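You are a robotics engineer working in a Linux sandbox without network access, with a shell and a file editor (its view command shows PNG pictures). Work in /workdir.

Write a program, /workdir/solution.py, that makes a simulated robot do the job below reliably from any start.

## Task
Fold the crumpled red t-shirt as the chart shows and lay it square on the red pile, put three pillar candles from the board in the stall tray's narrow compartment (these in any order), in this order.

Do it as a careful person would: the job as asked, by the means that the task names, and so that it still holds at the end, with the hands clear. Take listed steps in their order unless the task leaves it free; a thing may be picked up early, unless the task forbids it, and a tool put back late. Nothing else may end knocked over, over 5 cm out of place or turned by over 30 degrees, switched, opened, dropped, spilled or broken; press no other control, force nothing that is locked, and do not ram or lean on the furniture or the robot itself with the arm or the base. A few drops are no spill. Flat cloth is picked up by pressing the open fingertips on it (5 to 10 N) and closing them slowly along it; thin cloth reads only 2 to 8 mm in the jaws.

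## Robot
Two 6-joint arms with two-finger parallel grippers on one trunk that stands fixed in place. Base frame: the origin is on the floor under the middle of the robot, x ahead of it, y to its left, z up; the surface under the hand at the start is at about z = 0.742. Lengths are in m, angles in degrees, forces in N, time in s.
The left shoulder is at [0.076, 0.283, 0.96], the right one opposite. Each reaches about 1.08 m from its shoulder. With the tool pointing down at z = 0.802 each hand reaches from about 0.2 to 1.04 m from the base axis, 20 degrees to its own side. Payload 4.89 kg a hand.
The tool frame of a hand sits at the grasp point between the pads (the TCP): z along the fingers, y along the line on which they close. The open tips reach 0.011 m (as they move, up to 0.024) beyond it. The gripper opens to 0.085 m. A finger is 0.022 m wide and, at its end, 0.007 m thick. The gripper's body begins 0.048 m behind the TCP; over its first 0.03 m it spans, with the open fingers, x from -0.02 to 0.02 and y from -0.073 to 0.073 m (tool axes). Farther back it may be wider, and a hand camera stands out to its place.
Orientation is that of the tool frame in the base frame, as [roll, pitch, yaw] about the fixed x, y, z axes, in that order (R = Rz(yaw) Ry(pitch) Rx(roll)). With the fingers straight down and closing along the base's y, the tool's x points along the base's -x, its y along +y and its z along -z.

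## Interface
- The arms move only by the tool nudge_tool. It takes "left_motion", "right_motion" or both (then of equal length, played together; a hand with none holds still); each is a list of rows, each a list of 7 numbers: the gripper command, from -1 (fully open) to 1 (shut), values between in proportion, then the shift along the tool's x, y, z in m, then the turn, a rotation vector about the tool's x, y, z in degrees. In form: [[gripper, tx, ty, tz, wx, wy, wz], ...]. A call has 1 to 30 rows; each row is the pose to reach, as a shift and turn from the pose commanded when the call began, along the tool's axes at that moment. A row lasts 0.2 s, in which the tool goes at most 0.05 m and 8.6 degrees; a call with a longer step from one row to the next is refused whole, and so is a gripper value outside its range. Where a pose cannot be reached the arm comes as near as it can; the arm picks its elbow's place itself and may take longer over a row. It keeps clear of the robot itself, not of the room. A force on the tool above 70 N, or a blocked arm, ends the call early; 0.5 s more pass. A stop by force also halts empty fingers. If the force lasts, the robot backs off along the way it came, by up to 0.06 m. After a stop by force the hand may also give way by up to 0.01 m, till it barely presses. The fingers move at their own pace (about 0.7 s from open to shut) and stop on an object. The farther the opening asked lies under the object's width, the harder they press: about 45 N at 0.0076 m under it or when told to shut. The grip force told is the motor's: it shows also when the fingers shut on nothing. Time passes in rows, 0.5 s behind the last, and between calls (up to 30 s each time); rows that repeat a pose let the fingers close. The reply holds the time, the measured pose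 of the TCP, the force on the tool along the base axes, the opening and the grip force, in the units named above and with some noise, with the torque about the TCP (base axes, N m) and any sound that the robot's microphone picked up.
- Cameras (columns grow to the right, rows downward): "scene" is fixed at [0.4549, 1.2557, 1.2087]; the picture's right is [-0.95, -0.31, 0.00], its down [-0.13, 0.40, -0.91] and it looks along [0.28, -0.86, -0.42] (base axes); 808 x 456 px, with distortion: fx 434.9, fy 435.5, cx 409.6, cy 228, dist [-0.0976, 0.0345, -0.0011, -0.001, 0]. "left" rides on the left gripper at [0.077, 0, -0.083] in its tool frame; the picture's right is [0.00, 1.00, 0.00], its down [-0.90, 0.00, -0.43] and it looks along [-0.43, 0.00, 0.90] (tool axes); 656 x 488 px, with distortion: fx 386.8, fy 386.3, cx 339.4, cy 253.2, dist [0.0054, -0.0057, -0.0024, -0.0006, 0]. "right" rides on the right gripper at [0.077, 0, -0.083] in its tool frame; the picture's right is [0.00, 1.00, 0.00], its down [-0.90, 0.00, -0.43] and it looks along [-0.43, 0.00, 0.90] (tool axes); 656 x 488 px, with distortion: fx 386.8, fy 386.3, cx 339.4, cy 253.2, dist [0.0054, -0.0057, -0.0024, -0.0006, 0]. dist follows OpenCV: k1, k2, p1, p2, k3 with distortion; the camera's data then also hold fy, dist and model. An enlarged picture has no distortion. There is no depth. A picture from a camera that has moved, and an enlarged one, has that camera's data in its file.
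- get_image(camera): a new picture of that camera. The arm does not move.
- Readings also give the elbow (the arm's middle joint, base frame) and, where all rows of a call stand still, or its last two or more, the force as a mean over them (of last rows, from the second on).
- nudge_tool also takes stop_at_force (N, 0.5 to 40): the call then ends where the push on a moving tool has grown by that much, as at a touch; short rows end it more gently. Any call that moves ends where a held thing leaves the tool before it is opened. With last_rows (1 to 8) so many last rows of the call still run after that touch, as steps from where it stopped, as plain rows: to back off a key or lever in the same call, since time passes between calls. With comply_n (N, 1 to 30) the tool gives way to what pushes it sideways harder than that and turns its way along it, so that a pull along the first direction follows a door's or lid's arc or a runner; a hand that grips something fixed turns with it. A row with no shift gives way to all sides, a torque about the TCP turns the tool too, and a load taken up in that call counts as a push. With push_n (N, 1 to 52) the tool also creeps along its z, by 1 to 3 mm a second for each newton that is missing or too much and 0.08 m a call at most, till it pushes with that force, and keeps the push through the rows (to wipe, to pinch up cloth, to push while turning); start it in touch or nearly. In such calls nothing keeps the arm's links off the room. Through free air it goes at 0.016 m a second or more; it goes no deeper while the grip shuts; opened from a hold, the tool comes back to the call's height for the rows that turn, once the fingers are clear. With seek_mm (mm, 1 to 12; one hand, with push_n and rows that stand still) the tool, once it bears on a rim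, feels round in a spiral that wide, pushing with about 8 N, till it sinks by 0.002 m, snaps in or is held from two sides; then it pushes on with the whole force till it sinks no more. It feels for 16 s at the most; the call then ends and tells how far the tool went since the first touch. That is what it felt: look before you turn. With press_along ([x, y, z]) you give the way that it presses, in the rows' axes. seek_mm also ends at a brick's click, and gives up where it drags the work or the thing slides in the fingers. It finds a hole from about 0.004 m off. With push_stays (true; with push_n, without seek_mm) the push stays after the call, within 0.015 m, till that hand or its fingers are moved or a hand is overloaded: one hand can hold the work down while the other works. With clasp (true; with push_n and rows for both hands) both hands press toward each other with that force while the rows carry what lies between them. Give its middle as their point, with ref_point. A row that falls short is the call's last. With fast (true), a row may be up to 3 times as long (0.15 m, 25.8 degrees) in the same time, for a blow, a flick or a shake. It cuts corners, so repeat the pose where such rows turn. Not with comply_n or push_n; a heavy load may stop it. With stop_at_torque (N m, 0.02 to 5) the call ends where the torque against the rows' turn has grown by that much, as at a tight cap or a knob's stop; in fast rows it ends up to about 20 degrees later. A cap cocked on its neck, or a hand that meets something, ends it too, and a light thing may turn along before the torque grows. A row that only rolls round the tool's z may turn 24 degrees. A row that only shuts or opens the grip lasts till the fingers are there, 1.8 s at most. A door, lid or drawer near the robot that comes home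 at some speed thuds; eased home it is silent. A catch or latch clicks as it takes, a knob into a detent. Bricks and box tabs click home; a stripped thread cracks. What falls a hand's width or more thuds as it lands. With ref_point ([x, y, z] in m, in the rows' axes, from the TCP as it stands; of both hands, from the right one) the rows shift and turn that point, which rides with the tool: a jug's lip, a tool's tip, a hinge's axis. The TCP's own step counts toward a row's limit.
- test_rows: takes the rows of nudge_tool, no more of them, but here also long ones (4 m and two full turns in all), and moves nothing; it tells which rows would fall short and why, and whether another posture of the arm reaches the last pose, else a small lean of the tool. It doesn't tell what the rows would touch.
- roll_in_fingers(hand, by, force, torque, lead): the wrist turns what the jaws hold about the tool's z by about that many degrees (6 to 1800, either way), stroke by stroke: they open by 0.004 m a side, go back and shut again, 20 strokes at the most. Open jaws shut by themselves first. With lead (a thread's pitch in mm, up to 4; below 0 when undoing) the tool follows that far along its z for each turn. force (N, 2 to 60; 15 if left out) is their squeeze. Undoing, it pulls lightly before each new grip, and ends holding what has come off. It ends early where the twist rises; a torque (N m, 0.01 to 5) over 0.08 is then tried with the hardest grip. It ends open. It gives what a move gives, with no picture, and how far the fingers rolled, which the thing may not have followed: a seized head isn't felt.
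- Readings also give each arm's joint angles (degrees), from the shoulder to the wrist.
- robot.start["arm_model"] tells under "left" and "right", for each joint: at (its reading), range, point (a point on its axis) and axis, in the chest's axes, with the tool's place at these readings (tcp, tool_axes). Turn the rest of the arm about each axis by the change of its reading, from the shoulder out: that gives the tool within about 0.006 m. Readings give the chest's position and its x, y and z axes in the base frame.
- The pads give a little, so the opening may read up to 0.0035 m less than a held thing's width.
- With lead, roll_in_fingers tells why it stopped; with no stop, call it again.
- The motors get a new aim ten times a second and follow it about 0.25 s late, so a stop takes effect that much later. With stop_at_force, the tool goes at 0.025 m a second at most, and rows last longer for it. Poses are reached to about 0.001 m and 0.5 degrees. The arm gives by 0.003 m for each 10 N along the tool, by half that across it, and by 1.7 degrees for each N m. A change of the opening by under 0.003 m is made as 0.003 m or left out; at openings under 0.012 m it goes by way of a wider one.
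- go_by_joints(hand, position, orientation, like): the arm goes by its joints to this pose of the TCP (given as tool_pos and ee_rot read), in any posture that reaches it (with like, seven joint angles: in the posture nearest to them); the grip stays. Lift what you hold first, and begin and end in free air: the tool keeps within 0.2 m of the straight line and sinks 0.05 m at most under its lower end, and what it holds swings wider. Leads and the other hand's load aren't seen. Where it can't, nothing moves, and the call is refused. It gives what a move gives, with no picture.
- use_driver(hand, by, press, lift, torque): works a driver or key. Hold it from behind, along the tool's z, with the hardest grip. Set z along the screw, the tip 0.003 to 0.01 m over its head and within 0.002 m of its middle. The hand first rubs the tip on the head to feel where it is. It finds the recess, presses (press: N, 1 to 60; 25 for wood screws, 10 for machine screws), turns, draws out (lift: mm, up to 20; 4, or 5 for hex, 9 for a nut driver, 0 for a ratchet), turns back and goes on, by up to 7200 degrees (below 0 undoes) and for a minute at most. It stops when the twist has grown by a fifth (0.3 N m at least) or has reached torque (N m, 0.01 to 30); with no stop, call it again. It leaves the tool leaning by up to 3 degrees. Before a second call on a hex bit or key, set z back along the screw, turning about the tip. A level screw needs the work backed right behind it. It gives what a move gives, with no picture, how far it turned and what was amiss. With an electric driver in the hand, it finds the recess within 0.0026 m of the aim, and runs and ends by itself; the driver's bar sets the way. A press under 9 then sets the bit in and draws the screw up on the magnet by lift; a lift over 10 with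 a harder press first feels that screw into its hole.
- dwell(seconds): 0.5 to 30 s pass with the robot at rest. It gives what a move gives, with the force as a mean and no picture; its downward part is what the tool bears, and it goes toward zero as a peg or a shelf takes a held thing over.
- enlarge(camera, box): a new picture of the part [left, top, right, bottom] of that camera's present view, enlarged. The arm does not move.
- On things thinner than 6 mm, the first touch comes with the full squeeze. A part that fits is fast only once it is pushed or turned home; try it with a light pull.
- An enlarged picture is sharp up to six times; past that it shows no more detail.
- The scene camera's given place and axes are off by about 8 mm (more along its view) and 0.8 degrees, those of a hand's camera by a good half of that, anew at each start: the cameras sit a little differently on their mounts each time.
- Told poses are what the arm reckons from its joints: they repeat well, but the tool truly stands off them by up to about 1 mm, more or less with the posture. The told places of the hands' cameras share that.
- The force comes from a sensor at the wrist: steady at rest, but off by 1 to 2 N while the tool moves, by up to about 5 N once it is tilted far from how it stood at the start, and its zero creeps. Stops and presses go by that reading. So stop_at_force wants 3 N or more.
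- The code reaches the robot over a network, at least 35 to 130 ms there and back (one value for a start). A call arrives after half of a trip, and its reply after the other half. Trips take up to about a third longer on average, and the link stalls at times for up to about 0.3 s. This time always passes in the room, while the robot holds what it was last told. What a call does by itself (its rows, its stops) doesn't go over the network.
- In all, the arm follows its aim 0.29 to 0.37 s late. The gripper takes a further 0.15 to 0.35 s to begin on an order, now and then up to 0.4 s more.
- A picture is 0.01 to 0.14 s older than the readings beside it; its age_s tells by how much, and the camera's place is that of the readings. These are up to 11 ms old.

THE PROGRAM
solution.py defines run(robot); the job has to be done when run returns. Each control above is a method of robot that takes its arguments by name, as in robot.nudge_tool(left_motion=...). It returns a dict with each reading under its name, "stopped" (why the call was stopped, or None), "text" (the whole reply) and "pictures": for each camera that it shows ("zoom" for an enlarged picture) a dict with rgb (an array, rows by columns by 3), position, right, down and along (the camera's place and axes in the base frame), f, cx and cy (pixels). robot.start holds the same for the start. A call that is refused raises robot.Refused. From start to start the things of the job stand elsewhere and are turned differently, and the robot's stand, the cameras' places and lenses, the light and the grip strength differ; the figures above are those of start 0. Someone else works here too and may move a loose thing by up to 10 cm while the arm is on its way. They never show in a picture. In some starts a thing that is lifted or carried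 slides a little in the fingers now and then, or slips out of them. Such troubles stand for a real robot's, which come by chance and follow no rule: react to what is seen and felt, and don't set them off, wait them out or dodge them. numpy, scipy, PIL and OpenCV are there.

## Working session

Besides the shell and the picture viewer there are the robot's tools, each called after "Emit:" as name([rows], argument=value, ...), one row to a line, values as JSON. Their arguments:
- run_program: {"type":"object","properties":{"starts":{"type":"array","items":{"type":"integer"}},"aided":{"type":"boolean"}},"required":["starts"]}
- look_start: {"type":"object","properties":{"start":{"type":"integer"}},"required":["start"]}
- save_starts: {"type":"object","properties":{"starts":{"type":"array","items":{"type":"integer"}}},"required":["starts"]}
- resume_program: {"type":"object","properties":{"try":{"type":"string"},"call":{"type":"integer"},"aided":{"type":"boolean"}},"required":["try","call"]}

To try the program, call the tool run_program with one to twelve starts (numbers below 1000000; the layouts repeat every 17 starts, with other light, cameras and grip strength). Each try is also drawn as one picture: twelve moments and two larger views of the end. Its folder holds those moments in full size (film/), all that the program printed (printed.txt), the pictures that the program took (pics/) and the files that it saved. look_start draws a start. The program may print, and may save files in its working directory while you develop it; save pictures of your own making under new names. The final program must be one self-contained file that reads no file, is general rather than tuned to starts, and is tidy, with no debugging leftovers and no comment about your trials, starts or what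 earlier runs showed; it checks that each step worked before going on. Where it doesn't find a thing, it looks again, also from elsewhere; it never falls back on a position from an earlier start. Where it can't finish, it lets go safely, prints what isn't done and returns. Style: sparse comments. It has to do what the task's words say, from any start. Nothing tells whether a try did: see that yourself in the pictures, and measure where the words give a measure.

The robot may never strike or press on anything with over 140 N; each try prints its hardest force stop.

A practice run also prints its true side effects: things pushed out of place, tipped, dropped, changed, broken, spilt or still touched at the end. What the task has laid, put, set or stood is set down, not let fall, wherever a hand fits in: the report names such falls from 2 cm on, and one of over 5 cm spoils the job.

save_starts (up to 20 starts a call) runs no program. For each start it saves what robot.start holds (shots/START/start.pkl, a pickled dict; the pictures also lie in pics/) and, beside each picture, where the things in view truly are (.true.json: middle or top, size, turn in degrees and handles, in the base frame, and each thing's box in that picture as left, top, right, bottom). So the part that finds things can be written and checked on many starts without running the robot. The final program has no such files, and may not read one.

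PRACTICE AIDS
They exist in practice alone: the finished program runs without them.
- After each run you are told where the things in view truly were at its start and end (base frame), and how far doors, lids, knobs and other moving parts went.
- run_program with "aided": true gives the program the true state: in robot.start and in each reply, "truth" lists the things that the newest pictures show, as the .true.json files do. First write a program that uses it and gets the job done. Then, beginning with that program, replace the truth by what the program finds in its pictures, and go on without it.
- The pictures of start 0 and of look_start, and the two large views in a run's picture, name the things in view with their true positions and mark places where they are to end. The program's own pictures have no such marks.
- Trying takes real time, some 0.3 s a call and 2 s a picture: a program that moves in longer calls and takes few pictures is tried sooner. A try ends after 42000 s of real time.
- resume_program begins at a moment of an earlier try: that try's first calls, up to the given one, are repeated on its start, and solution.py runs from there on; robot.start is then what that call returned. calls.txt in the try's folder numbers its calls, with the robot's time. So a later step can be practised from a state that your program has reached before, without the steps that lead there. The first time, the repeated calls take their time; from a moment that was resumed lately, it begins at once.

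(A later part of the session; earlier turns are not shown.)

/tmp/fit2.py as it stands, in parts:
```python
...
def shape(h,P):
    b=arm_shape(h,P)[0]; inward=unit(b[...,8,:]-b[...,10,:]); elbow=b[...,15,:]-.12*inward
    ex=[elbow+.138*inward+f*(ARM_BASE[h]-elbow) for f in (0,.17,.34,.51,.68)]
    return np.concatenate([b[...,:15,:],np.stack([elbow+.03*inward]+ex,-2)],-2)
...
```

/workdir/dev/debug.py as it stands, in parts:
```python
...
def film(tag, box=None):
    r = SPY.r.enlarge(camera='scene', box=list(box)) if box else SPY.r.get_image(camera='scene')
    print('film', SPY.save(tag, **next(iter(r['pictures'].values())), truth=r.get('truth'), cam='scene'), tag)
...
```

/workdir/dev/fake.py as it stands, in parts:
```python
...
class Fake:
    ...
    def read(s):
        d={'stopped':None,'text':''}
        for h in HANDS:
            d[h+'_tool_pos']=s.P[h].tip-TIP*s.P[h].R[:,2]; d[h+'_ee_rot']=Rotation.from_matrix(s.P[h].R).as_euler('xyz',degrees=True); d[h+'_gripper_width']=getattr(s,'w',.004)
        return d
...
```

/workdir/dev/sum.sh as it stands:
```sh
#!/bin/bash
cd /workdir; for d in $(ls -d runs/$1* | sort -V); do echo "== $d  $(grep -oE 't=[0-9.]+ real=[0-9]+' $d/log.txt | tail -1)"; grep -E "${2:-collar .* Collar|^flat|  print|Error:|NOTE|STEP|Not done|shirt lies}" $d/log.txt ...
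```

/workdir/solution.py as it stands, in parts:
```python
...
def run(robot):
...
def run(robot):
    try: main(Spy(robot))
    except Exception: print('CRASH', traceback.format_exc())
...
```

View /tmp/a.png

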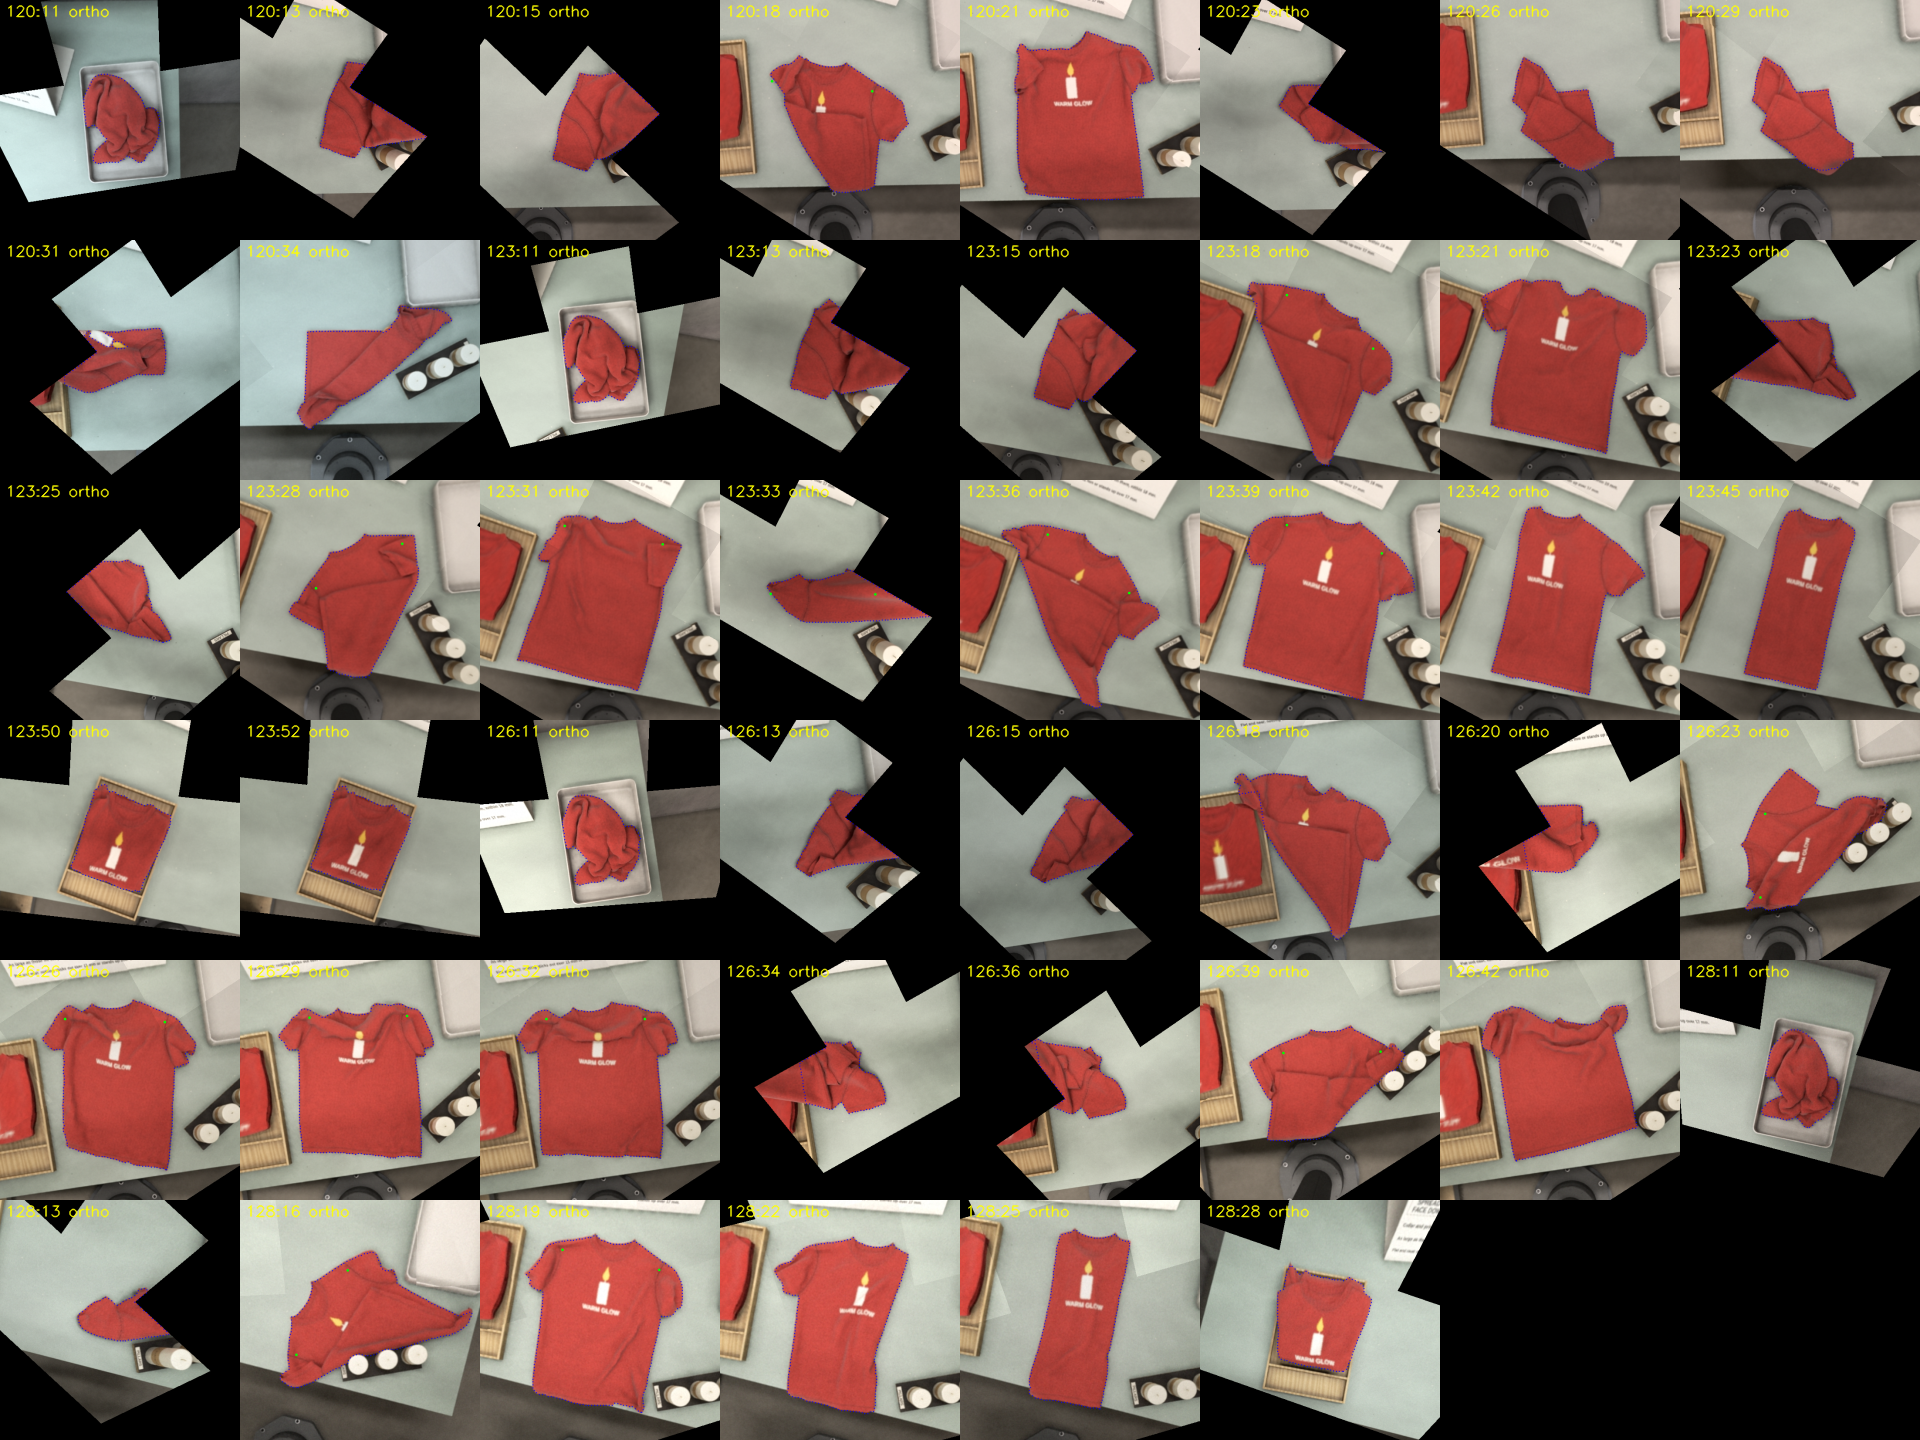

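```bash
cd /workdir && cat > dev/pick.py <<'E'
import sys,pickle,cv2,numpy as np,glob
# pick.py cols width run:start:n ...
cols,W=int(sys.argv[1]),int(sys.argv[2]); ims=[]
for a in sys.argv[3:]:
    r,s,ns=a.split(':')
    for n in ns.split(','):
        im=pickle.load(open(f'/workdir/runs/{int(r):03d}_start{s}/p{int(n):03d}.pkl','rb'))['rgb'][:,:,::-1]
        k=W/max(im.shape); im=cv2.resize(im,None,fx=k,fy=k,interpolation=cv2.INTER_AREA if k<1 else cv2.INTER_CUBIC)[:W,:W]
        c=np.zeros((W,W,3),np.uint8); c[:im.shape[0],:im.shape[1]]=im; cv2.putText(c,f'{s}:{n}',(5,16),0,.5,(0,255,255),1,cv2.LINE_AA); ims.append(c)
while len(ims)%cols: ims.append(c*0)
cv2.imwrite('/tmp/a.png',np.vstack([np.hstack(ims[j:j+cols]) for j in range(0,len(ims),cols)]))
E
python3 dev/pick.py 4 480 55:120:15,18,21 55:123:15,18,21,39 55:126:15,18,26 55:123:52 55:128:28; grep -E "^  collar" runs/055_start12[036]/log.txt | cut -c1-60 | tr '\n' ';' | sed 's#runs/055_start##g; s#/log.txt##g; s#Collar(place=Place(xy=a[a-z(\[]*#C#g'
```

```text
120:  collar 31.7 None;120:  collar 27.1 None;120:  collar 25.1 None;120:  collar 6.0 Collar(place=Place(xy;120:  collar 22.6 None;120:  collar 22.5 None;120:  collar 10.5 None;120:  collar 9.7 None;120:  collar 47.3 None;120:  collar 41.6 None;123:  collar 31.9 None;123:  collar 24.7 None;123:  collar 34.6 None;123:  collar 1.9 Collar(place=Place(xy;123:  collar 12.7 None;123:  collar 37.4 None;123:  collar 32.0 None;123:  collar 3.8 Collar(place=Place(xy;123:  collar 3.7 Collar(place=Place(xy;123:  collar 6.3 Collar(place=Place(xy;123:  collar 3.4 Collar(place=Place(xy;123:  collar 1.9 Collar(place=Place(xy;123:  collar 16.3 None;123:  collar 26.2 None;123:  collar 28.8 None;123:  collar 19.1 None;126:  collar 29.0 None;126:  collar 35.5 None;126:  collar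 32.8 None;126:  collar 14.1 None;126:  collar 30.1 None;126:  collar 5.8 Collar(place=Place(xy;126:  collar 2.5 Collar(place=Place(xy;126:  collar 8.3 Collar(place=Place(xy;126:  collar 7.5 Collar(place=Place(xy;126:  collar 23.7 None;126:  collar 17.3 None;126:  collar 4.5 Collar(place=Place(xy;126:  collar 21.2 None;
```

View /tmp/a.png

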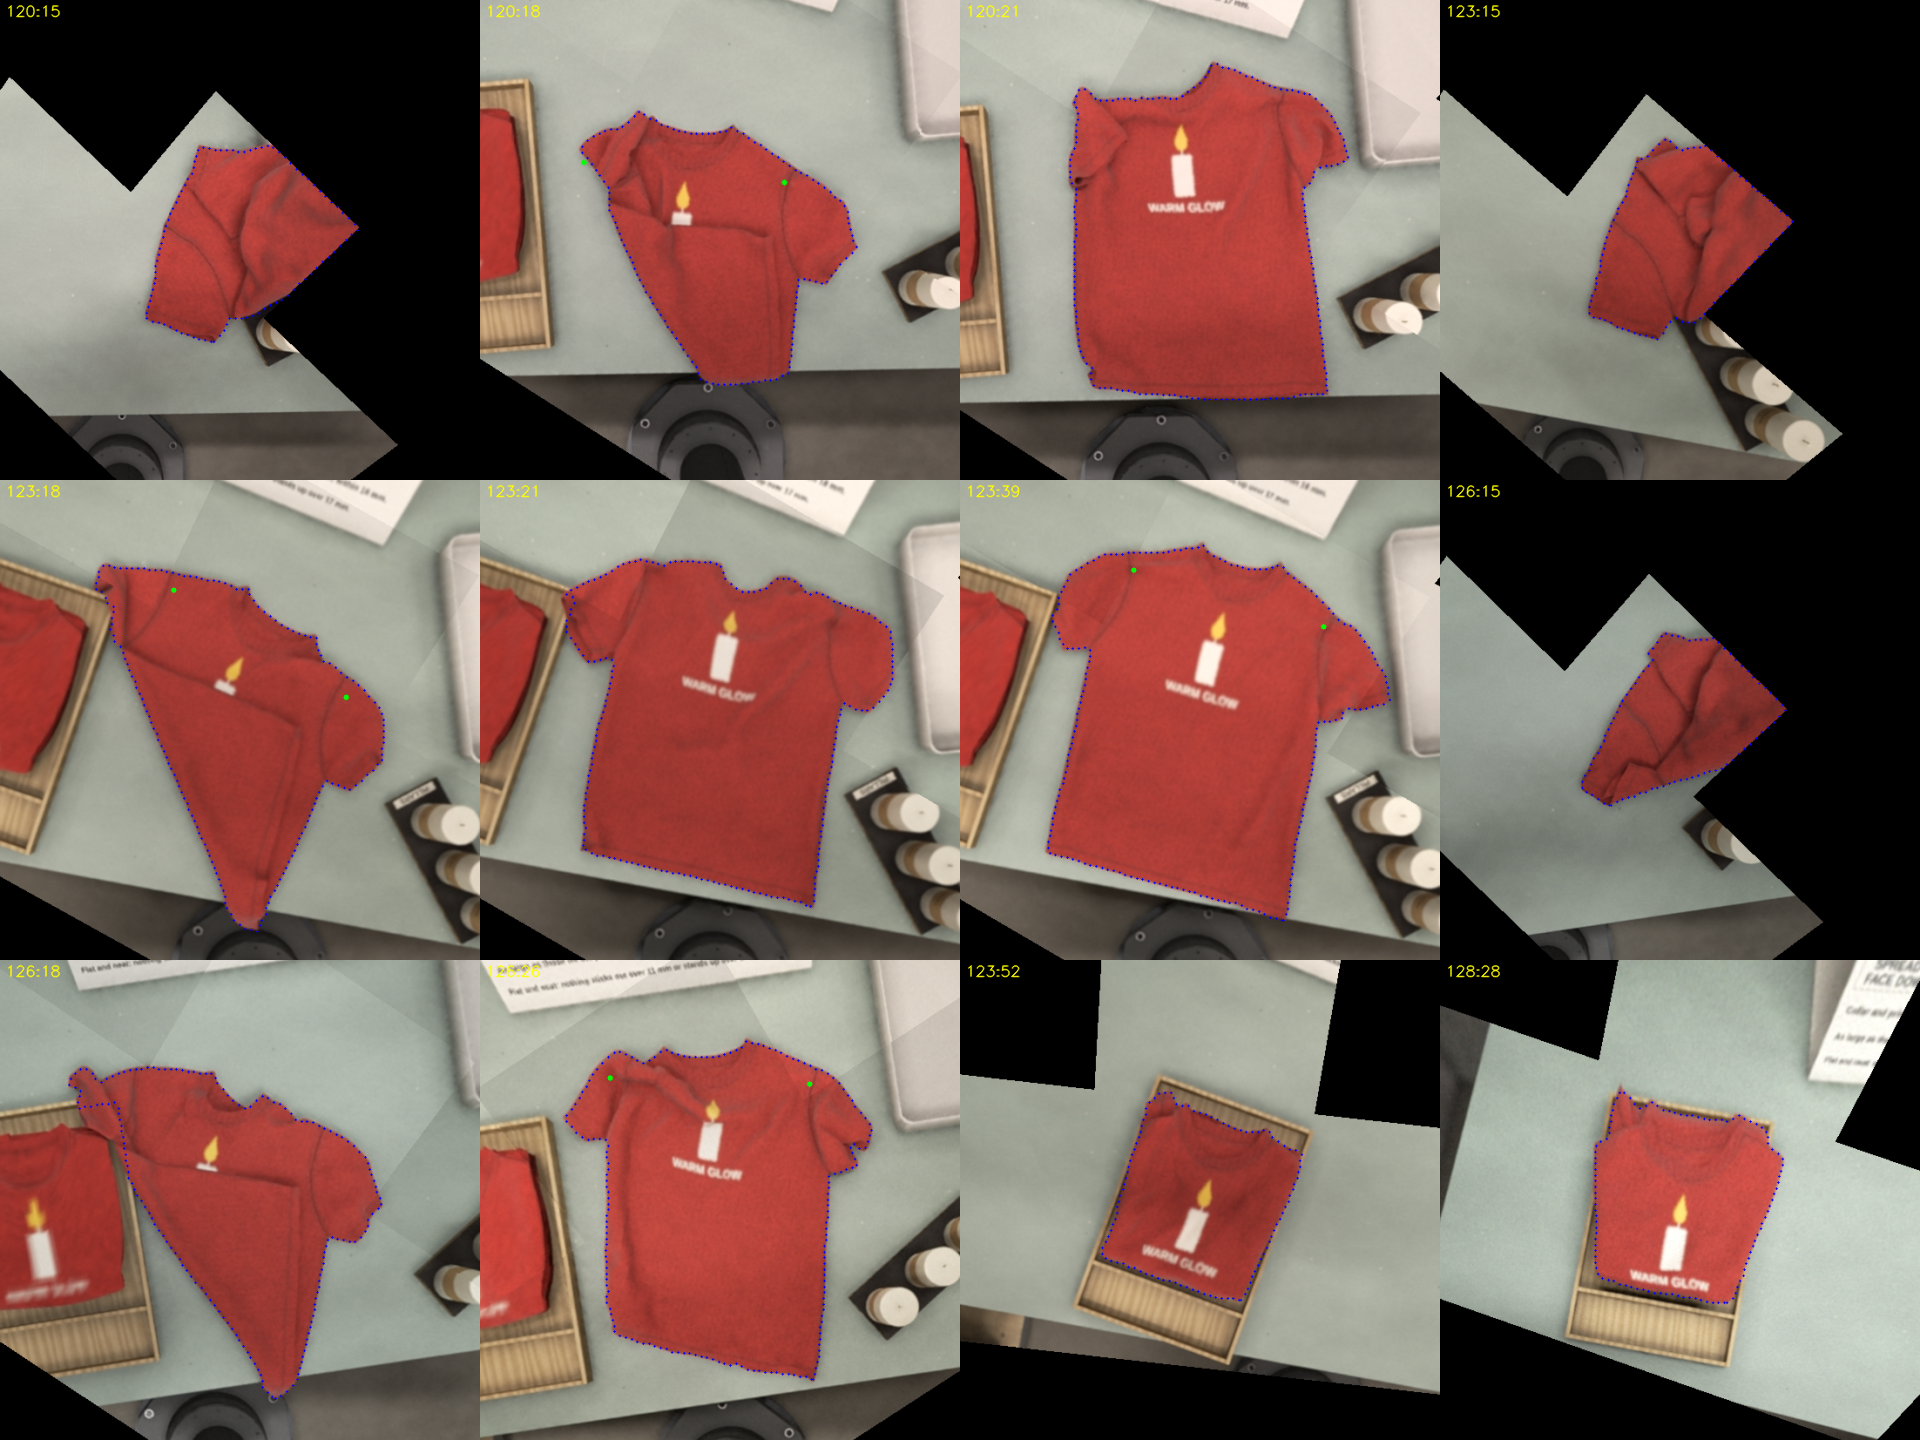

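```bash
cd /workdir && for r in 050_start105 055_start120 055_start123 055_start126 055_start128; do echo == $r; grep -m1 -A7 "STEP draw" runs/$r/log.txt | grep -v route | sed -E 's/real=[0-9]+ //' | cut -c1-200 | sed -n 2,5p; done; for r in 055_start123 055_start128; do grep -A10 "STEP carry" runs/$r/log.txt | sed -E 's/real=[0-9]+ //' | cut -c1-190 | sed -n '2p;6,10p'; done
python3 - <<'E'
import pickle,cv2,numpy as np
ims=[]
for r,n in (('055_start123',45),('055_start123',52),('055_start128',25),('055_start128',28)):
    im=pickle.load(open(f'/workdir/runs/{r}/p{n:03d}.pkl','rb'))['rgb'][:,:,::-1]
    if n in(52,28): im=im[125:425,125:425]
    ims.append(cv2.resize(im,(480,480),interpolation=cv2.INTER_CUBIC))
top=np.hstack(ims); b=[]
for r in ('055_start123','055_start128'):
    im=cv2.imread(f'/workdir/runs/{r}/film.png'); print(im.shape)
    import glob; f=sorted(glob.glob(f'/workdir/runs/{r}/film/*'))[-1]; im=cv2.imread(f); print(im.shape); b.append(cv2.resize(im,(960,int(960*im.shape[0]/im.shape[1]))))
cv2.imwrite('/tmp/a.png',np.vstack([top,np.hstack(b)]))
E
```

```text
== 050_start105
  [unfurl/draw/travel] t=84.2 l: p=[0.9106, 0.2706, 1.0697] F=[-1.0, 0.2, 0.0] w=0.0033 r: p=[0.7883, -0.0609, 1.3545] F=[1.8, -0.7, -1.4] w=0.004
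  [spread/unfurl/draw] t=89.9 l: p=[0.9071, 0.2715, 1.0711] F=[-1.6, -1.3, 1.4] w=0.0036 r: p=[0.7612, -0.143, 1.425] F=[1.7, 1.3, -2.6] w=0.0043 stopped in row 25 (right hand): the force on the tool 
  [unfurl/draw/follow] t=95.9 l: p=[0.7452, 0.329, 0.8194] F=[-3.5, -0.3, -0.2] w=0.0036 r: p=[0.3081, 0.0269, 0.8339] F=[4.0, 1.4, -0.8] w=0.0043
  [unfurl/draw/release] t=98.2 l: p=[0.7456, 0.3285, 0.9135] F=[-0.8, 1.3, -0.3] w=0.0505 r: p=[0.307, 0.0262, 0.9285] F=[1.4, -0.2, -0.6] w=0.0505
== 055_start120
  [unfurl/draw/travel] t=89.1 l: p=[0.9414, 0.2357, 0.9931] F=[1.1, -0.6, -0.1] w=0.004 r: p=[0.8579, -0.0818, 1.2572] F=[0.2, 1.0, 0.0] w=0.0035
  [spread/unfurl/draw] t=95.8 l: p=[0.9362, 0.2368, 0.9951] F=[1.0, -3.2, 2.1] w=0.004 r: p=[0.8337, -0.187, 1.3466] F=[1.4, 3.1, -1.8] w=0.0035 stopped in row 30 (left hand): the force on the tool ch
  [unfurl/draw/follow] t=101.6 l: p=[0.7693, 0.2792, 0.8335] F=[-0.1, -2.7, 0.6] w=0.004 r: p=[0.3647, -0.0525, 0.8487] F=[2.5, 4.0, -0.5] w=0.0035
  [unfurl/draw/release] t=103.8 l: p=[0.7707, 0.2787, 0.9122] F=[2.6, -1.0, 0.8] w=0.0499 r: p=[0.3675, -0.0535, 0.9258] F=[-0.3, 1.8, -0.8] w=0.0504
== 055_start123
  [unfurl/draw/travel] t=90.5 l: p=[0.9945, 0.2144, 0.9966] F=[0.0, 0.6, -0.6] w=0.0036 r: p=[0.8362, -0.0878, 1.2778] F=[-0.5, 1.1, -2.4] w=0.0041
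  [spread/unfurl/draw] t=97.0 l: p=[0.9929, 0.2128, 1.0017] F=[-1.6, -1.8, 1.5] w=0.0036 r: p=[0.7912, -0.1792, 1.3625] F=[1.3, 3.0, -4.2] w=0.0041 stopped in row 29 (right hand): the force on the too
  [unfurl/draw/follow] t=103.1 l: p=[0.8452, 0.2986, 0.7949] F=[-3.1, -0.8, -0.8] w=0.0036 r: p=[0.3586, 0.0638, 0.8102] F=[2.2, 1.8, -1.9] w=0.0041
  [unfurl/draw/release] t=105.7 l: p=[0.8485, 0.3018, 0.9179] F=[0.4, 0.6, -0.9] w=0.0503 r: p=[0.3611, 0.0636, 0.9329] F=[-1.3, 0.6, -1.7] w=0.0496
== 055_start126
  [unfurl/draw/travel] t=84.2 l: p=[0.9503, 0.2265, 1.0234] F=[-0.1, 0.0, 0.0] w=0.0037 r: p=[0.8661, -0.108, 1.3024] F=[0.3, -3.6, 0.1] w=0.0037
  [spread/unfurl/draw] t=90.7 l: p=[0.9509, 0.2259, 1.0269] F=[-0.3, -3.2, 2.1] w=0.0037 r: p=[0.8438, -0.2049, 1.3877] F=[1.4, -0.4, -1.9] w=0.004 stopped in row 28 (right hand): the force on the too
  [unfurl/draw/follow] t=96.8 l: p=[0.7816, 0.2677, 0.7882] F=[-2.8, -2.3, 0.3] w=0.0037 r: p=[0.3691, -0.0871, 0.8011] F=[4.1, 0.4, 1.1] w=0.004
  [unfurl/draw/release] t=99.8 l: p=[0.7842, 0.2679, 0.9116] F=[0.5, -0.1, 0.6] w=0.0505 r: p=[0.3687, -0.0831, 0.9261] F=[0.6, -2.1, 0.8] w=0.0499
== 055_start128
  [unfurl/draw/travel] t=89.9 l: p=[0.6028, -0.0542, 1.0055] F=[0.6, -0.4, -0.8] w=0.0044 r: p=[0.8704, -0.2375, 1.2784] F=[-2.1, -0.8, 0.5] w=0.0054
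  [spread/unfurl/draw] t=95.6 l: p=[0.5985, -0.0536, 1.0068] F=[3.3, -2.4, 0.6] w=0.0044 r: p=[0.9368, -0.2862, 1.3452] F=[-5.9, 0.9, -0.2] w=0.0054 stopped in row 26 (right hand): the force on the to
  [unfurl/draw/follow] t=101.7 l: p=[0.5014, -0.1919, 0.8045] F=[1.6, -2.3, -1.6] w=0.0037 r: p=[0.6691, -0.6744, 0.815] F=[-2.3, 0.3, 1.5] w=0.0051
  [unfurl/draw/release] t=105.0 l: p=[0.5025, -0.1956, 0.925] F=[0.6, -0.8, -1.5] w=0.05 r: p=[0.665, -0.6739, 0.9377] F=[-1.9, -1.9, 1.0] w=0.0503
  route l: yaw -104 leans [0, 0, 0, 0, 0, 0, 0, 0, 20, 40, 40, 40, 30] r: yaw 76 leans [0, 0, 0, 0, 14, 28, 22, 14, 22, 32, 32, 32, 22]
  [stack/carry/pinch] t=444.4 l: p=[0.6822, 0.1337, 0.7663] F=[0.51, -1.77, 6.53] w=0.0065 r: p=[0.6444, -0.0131, 0.7667] F=[-0.06, 0.53, 6.13] w=0.0056
  [stack/carry/follow] t=447.6 l: p=[0.6812, 0.1337, 1.1085] F=[-0.1, -0.9, -0.6] w=0.006 r: p=[0.6455, -0.0136, 1.1091] F=[-0.5, -0.7, -0.8] w=0.0053
  [stack/carry/follow] t=450.7 l: p=[0.8256, 0.3709, 1.1098] F=[-0.3, -0.6, -0.2] w=0.006 r: p=[0.7599, 0.2238, 1.1063] F=[0.1, 1.9, -1.1] w=0.0053
  [stack/carry/follow] t=455.5 l: p=[0.5794, 0.4658, 0.8217] F=[0.7, 0.9, -0.3] w=0.0053 r: p=[0.5282, 0.32, 0.823] F=[0.1, 0.7, -0.4] w=0.0048
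  [stack/carry/release] t=459.0 l: p=[0.5536, 0.4755, 0.9355] F=[0.4, 0.6, -0.5] w=0.0204 r: p=[0.5014, 0.3281, 0.937] F=[-0.5, 0.5, -1.0] w=0.0201
  route l: yaw -100 leans [10, 10, 22, 22, 30, 40, 30, 20, 30, 40, 40, 40, 30] r: yaw 80 leans [0, 0, 10, 22, 36, 50, 42, 28, 32, 41, 41, 41, 32]
  [stack/carry/pinch] t=232.6 l: p=[0.7854, -0.142, 0.7721] F=[-0.64, -1.14, 6.1] w=0.0051 r: p=[0.7575, -0.2943, 0.7727] F=[0.15, -1.23, 6.11] w=0.0061
  [stack/carry/follow] t=235.9 l: p=[0.7778, -0.1402, 1.1137] F=[-0.7, -1.6, -1.5] w=0.0051 r: p=[0.7518, -0.2933, 1.1162] F=[-0.6, -0.1, 0.2] w=0.0061
  [stack/carry/follow] t=239.6 l: p=[1.0112, 0.19, 1.1118] F=[-0.3, -2.5, -2.3] w=0.0048 r: p=[0.9779, 0.0309, 1.1084] F=[-3.0, -2.4, 1.2] w=0.0051
  [stack/carry/follow] t=244.0 l: p=[0.7651, 0.239, 0.8276] F=[0.5, -1.8, -2.0] w=0.0048 r: p=[0.7371, 0.0875, 0.8269] F=[-1.6, -0.4, 1.3] w=0.0051
  [stack/carry/release] t=246.7 l: p=[0.7385, 0.2446, 0.9418] F=[0.1, -1.1, -1.8] w=0.0197 r: p=[0.7077, 0.0908, 0.9411] F=[-1.4, -0.7, 0.7] w=0.0201
(1000, 1280, 3)
(400, 640, 3)
(1000, 1280, 3)
(400, 640, 3)
```

View /tmp/a.png

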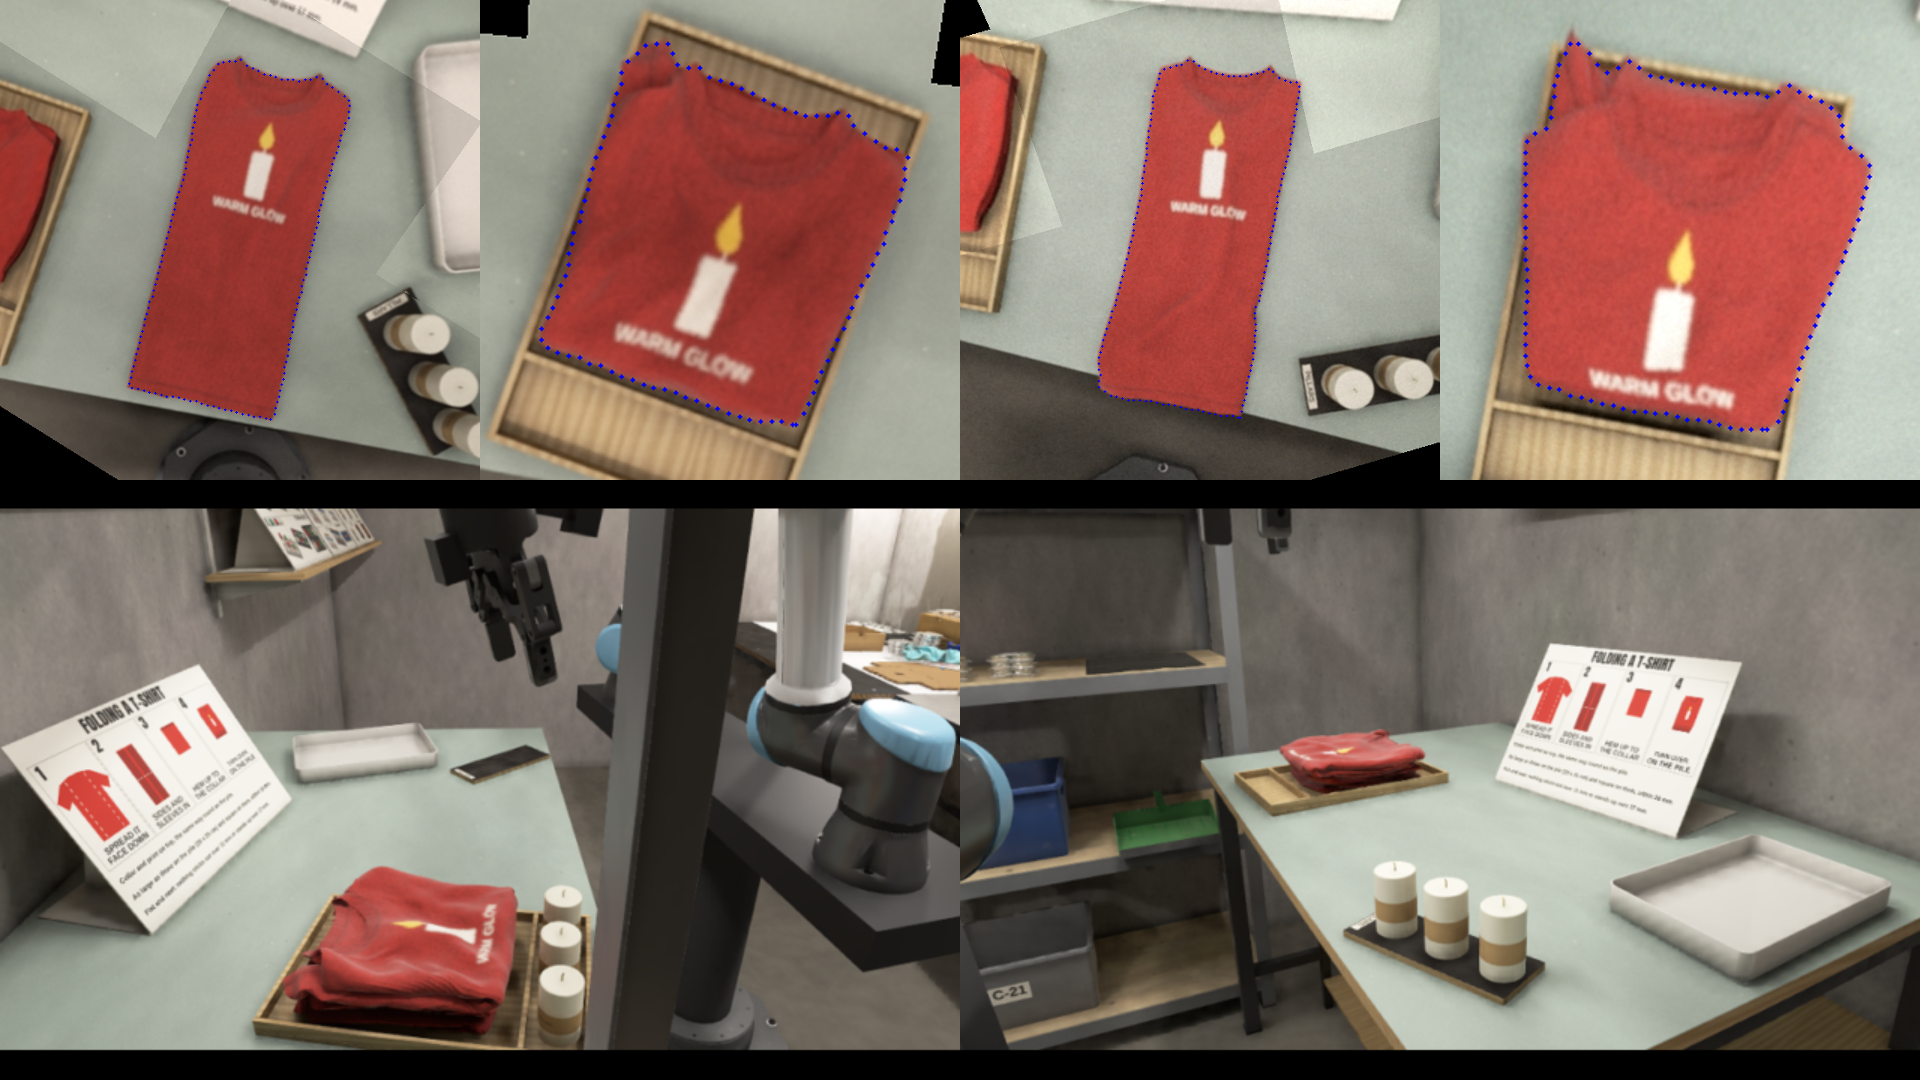

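```bash
cd /workdir && prev=""; for n in $(ls runs | cut -c1-3 | sort -u | head -35); do d=$(ls -d runs/${n}_* | head -1); echo "$n [$(ls -d runs/${n}_* | sed 's/.*start//' | tr '\n' ' ')] $(python3 - $d <<'E'
import sys,re
s=open(sys.argv[1]+'/solution.py').read()
i=max(s.rfind('def main'),s.rfind('def run(')); t=s[i:]
n=[x for x in re.findall(r'([A-Za-z_]\w+)\(',t) if x not in('print','array','range','run','main','dict','len','norm','zip')]
o=[]
for x in n:
    if x not in o:o.append(x)
print(*o[:14], '|', *re.findall(r"'([a-z_ ]{4,})'",t)[:8])
E
)"; done | cut -c1-200; ls /workdir /workdir/dev
```

```text
002 [0 ] getcwd listdir get time nudge_tool list get_image enlarge items dwell test_rows | truth text pictures left right scene text pictures
003 [3 ] Bot move cam_pose pic unit down dwell say | centre right right heap own_corners right right right
004 [3 ] Bot radians move cam_pose cos sin pic str | left left
005 [20 3 37 ] int getcwd split Bot time unit move down pic argmin both sqrt cam_pose | start wall centre pillar candle foot_top_z own_corners right right
006 [20 3 37 ] quiet int getcwd split Bot own pinch fit move unit down pic argmin stretch | start centre pillar candle foot_top_z own_corners right right right
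007 [37 ] quiet Bot load open onplane unit cross azim pinch pic both down move release | right left left pinch right pinch left right
008 [37 ] quiet Bot load open onplane unit cross azim pinch min pic both down move | right left _gripper_width left pinch right pinch left
009 [37 ] quiet Bot load open onplane unit cross azim pinch min both down move pic | right left _gripper_width left right scene hang scene
010 [37 ] quiet Bot move release top save_ortho | flat
011 [37 ] quiet Bot move down pinch carry look | right left left collar collar left left left
012 [37 ] quiet Bot load open onplane unit cross azim pinch min both down move pic | right left _gripper_width left right scene hang left
013 [37 ] quiet Bot load open onplane unit cross azim pinch min both down move pic | right left _gripper_width left right scene hang left
014 [37 ] quiet Bot own unit cross azim pinch min both down move pic release look | right left _gripper_width left right scene hang scene
015 [37 ] quiet Bot pinch min both down move pic release look | right left _gripper_width left right scene hang scene
016 [37 ] quiet Bot move cam_pose fold pinch pic arc release down look | left right left pinch right left over right
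017 [37 ] quiet Bot move down zoom pic | left before right right right right after scene
018 [37 ] quiet Bot move down pinch zoom zipsteps hinge letgo look | right left left right pinch left right over
019 [37 ] quiet Bot move down pinch zoom zipsteps hinge letgo look | right left right left right pinch left right
020 [37 ] quiet Bot move down pinch items zoom cos sin append letgo look | left right right left pinch over right side
021 [37 ] quiet Bot move cam_pose down pinch zoom letgo pic | right left left pinch left lift left left
022 [37 ] quiet Bot move down zoom look | left dragged edge
023 [37 ] quiet Bot move down cam_pose ok zoom pic | left right lean shut hang right hang turn
024 [37 ] quiet Bot enlarge list dump open move down letgo cam_pose pic | left right pictures zoom left above left left
025 [37 ] quiet Bot move down tips ok zoom append cos sin letgo look | left lean shut over right side
026 [37 ] quiet Bot pinch zoom move hinge letgo down items cos sin append look | left sleeve sleeve left right right left pinch
027 [37 ] quiet Bot move down zoom look | left press turned
028 [37 ] quiet Bot move down pinch items zoom subtract both sin radians cos cam_pose pic | left left right right left pinch left right
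029 [37 ] quiet Bot under pinch items at move zoom down look | apex half right left left right side
030 [37 ] quiet Bot under pinch items at move zoom down look | apex right left right left right side
031 [37 ] quiet Bot move down pinch items both ik round zoom pic cam_pose | left left right right left left margin hang
032 [37 ] quiet Bot move down pinch items both ik round zoom pic cam_pose | left left right right left left margin lift
033 [37 ] quiet Bot tr get_image get in move down pic zoom | left scene name centre tilt truth name board
034 [0 20 3 37 ] quiet int getcwd split default_rng Bot move down rnd uniform azim normal ik abs | start left right margin _motion refused pictures
035 [0 1 2 3 4 5 6 7 8 ] Spy Arms poses go posture pose arm_shape move list Step pose_of linspace get_image Pose |
036 [0 1 2 3 4 5 6 7 8 ] Spy Arms poses go posture pose arm_shape move list Step pose_of linspace get_image Pose |
/workdir:
__pycache__
dev
pics
runs
shots
solution.py
src
start0

/workdir/dev:
__pycache__
base.py
benches.py
build.sh
debug.py
ed.py
fake.py
fitarm.py
fitarm2.py
fitarm3.py
geo.py
layouts.py
load.py
pairs.pkl
pairs1.pkl
pick.py
plans.py
sheet.py
sum.sh
truth.py
```

```bash
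cd /workdir && for n in 016 018 019 020 021 023 025 026 028 031 032; do echo $n $(ls runs/${n}_start37 | grep -E "png|pkl" | grep -v film | tr '\n' ' '); done | cut -c1-260
```

```text
016 p001.pkl p002.pkl p003.pkl p004.pkl p005.pkl p006.pkl p007.pkl p008.pkl
018 p001.pkl p002.pkl p003.pkl p004.pkl p005.pkl p006.pkl
019 p001.pkl p002.pkl p003.pkl p004.pkl p005.pkl
020 p001.pkl p002.pkl p003.pkl p004.pkl p005.pkl p006.pkl
021 p001.pkl p002.pkl p003.pkl p004.pkl p005.pkl p006.pkl p007.pkl p008.pkl p009.pkl
023 p001.pkl p002.pkl p003.pkl p004.pkl p005.pkl p006.pkl p007.pkl p008.pkl
025 p001.pkl p002.pkl p003.pkl p004.pkl p005.pkl p006.pkl
026 p001.pkl p002.pkl p003.pkl p004.pkl p005.pkl p006.pkl p007.pkl p008.pkl
028 p001.pkl p002.pkl p003.pkl p004.pkl p005.pkl p006.pkl p007.pkl
031 p001.pkl p002.pkl p003.pkl p004.pkl p005.pkl p006.pkl p007.pkl p008.pkl
032 p001.pkl p002.pkl p003.pkl p004.pkl p005.pkl p006.pkl p007.pkl p008.pkl p009.pkl
```

```bash
cd /workdir && python3 dev/pick.py 6 320 16:37:8 19:37:5 20:37:5,6 21:37:3,6,8,9 23:37:3,8 25:37:6 26:37:7,8 28:37:3,6,7 31:37:3,4,7,8 32:37:3,5,8,9
```

```text
(no output)
```

View /tmp/a.png

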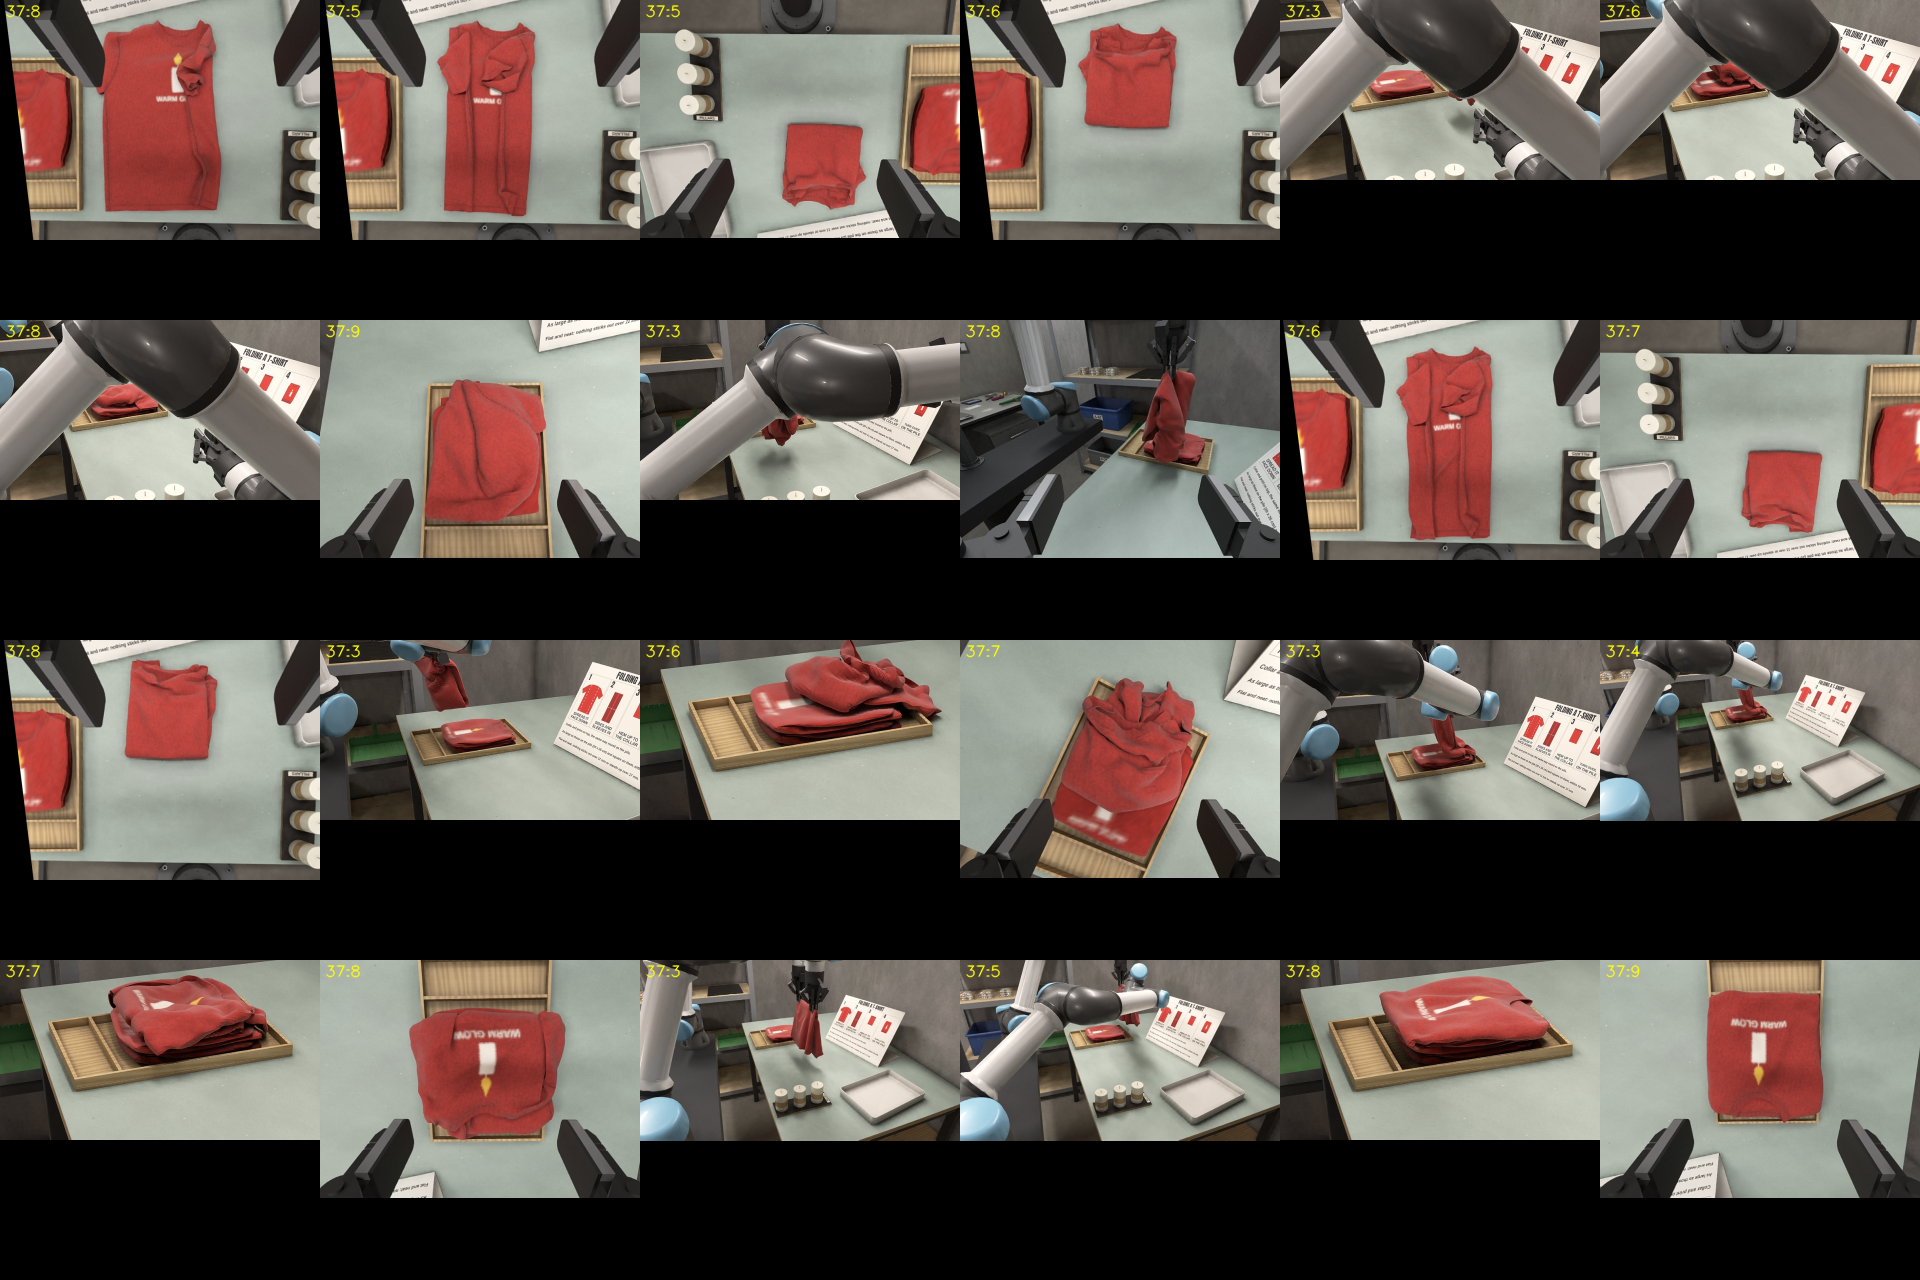

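```bash
cd /workdir && for n in 031 032; do python3 - runs/${n}_start37 <<'E'
import sys
s=open(sys.argv[1]+'/solution.py').read(); print(s[max(s.rfind('def main'),s.rfind('def run(')):][:1500]); print('-----')
E
done
```

```text
def run(robot):
    quiet()
    b=Bot(robot); zt=.7445
    B=(170,0,560,290); L='left'
    G={'left':([.80,.178],-90),'right':([.80,.012],90)}
    b.move({'right':([.75,-.05,1.0],down(90)),'left':([.75,0.25,1.0],down(-90))})
    pinch(b,zt,{h:(g,down(y,5,y)) for h,(g,y) in G.items()},w=.038)
    half=.084
    def both(x,y,z,lr=5,ll=0,**kw):
        d={}
        for h in HANDS:
            p=np.array([x,y+SIDE[h]*half,zt+z]); R=down(-90,ll,0) if h=='left' else down(90,lr,75)
            d[h]=(p-.024*R[:,2],R)
        print({h:ik(h,*d[h])['margin'].round(3) for h in HANDS})
        return dict(d,**kw)
    b.move(both(.66,.095,.18),both(.5,.095,.38),both(.46,.1,.5,20),{'n':2}); zoom(b,'hang',B)
    b.move(both(.6,.4,.51,70,10),both(.70,.46,.5,85,20),{'n':3}); zoom(b,'above',B)
    b.move(both(.70,.46,.455,85,20),both(.58,.46,.36,70,10)); zoom(b,'q1',B); b.pic('scene')
    b.move(both(.46,.46,.25,50),both(.47,.46,.21,45)); zoom(b,'half',B)
    b.move(both(.58,.46,.15,45),both(.645,.46,.1,50),both(.66,.46,.07,50)); zoom(b,'laid',(250,140,450,260))
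    b.move({h:(None,None,.04) for h in HANDS},{h:(b.p[h]+[0,0,.14],) for h in HANDS})
    b.move({'right':([.5,-.4,1.2],down(0))}); zoom(b,'rel',(250,140,450,260))
    b.move({'left':cam_pose(np.array([.55,.46,1.15]),[.62,.46,zt],[1,0,0])+(.085,)})
    b.pic('left','top')

-----
def run(robot):
    quiet()
    b=Bot(robot); zt=.7445
    B=(220,60,560,320); L='left'
    G={'left':([.598,.19],-90),'right':([.596,.025],90)}
    b.move({'right':([.6,-.05,1.0],down(90)),'left':([.6,0.25,1.0],down(-90))})
    pinch(b,zt,{h:(g,down(y,3,y)) for h,(g,y) in G.items()},w=.046)
    half=.0835
    def both(x,y,z,lr=3,ll=0,tw=75,**kw):
        d={}
        for h in HANDS:
            p=np.array([x,y+SIDE[h]*half,zt+z]); R=down(-90,ll,0) if h=='left' else down(90,lr,tw)
            d[h]=(p-.024*R[:,2],R)
        print({h:ik(h,*d[h])['margin'].round(3) for h in HANDS})
        return dict(d,**kw)
    b.move(both(.6,.107,.12)); zoom(b,'lift',B)
    b.move(both(.6,.107,.3),{'n':2}); zoom(b,'hang',B); b.pic('scene')
    b.move(both(.7,.3,.31,30),both(.735,.46,.30,60),{'n':2}); zoom(b,'above',B); b.pic('scene')
    b.move(both(.735,.46,.265,60),both(.65,.46,.24,50),both(.58,.46,.175,40,15,60)); zoom(b,'q1',B)
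    b.move(both(.51,.46,.10,45,30,45),both(.485,.46,.065,50,35,40)); zoom(b,'laid',(250,140,450,260))
    b.move({h:(None,None,.02) for h in HANDS},both(.46,.46,.085,50,30,40,v=.08),both(.47,.46,.2,30,10,60))
    b.move({'right':([.5,-.4,1.2],down(0))}); zoom(b,'rel',(250,140,450,260))
    b.move({'left':cam_pose(np.array([.58,.46,1.2]),[.65,.46,zt],[1,0,0])+(.085,)})
    b.pic('left','top')

-----
```

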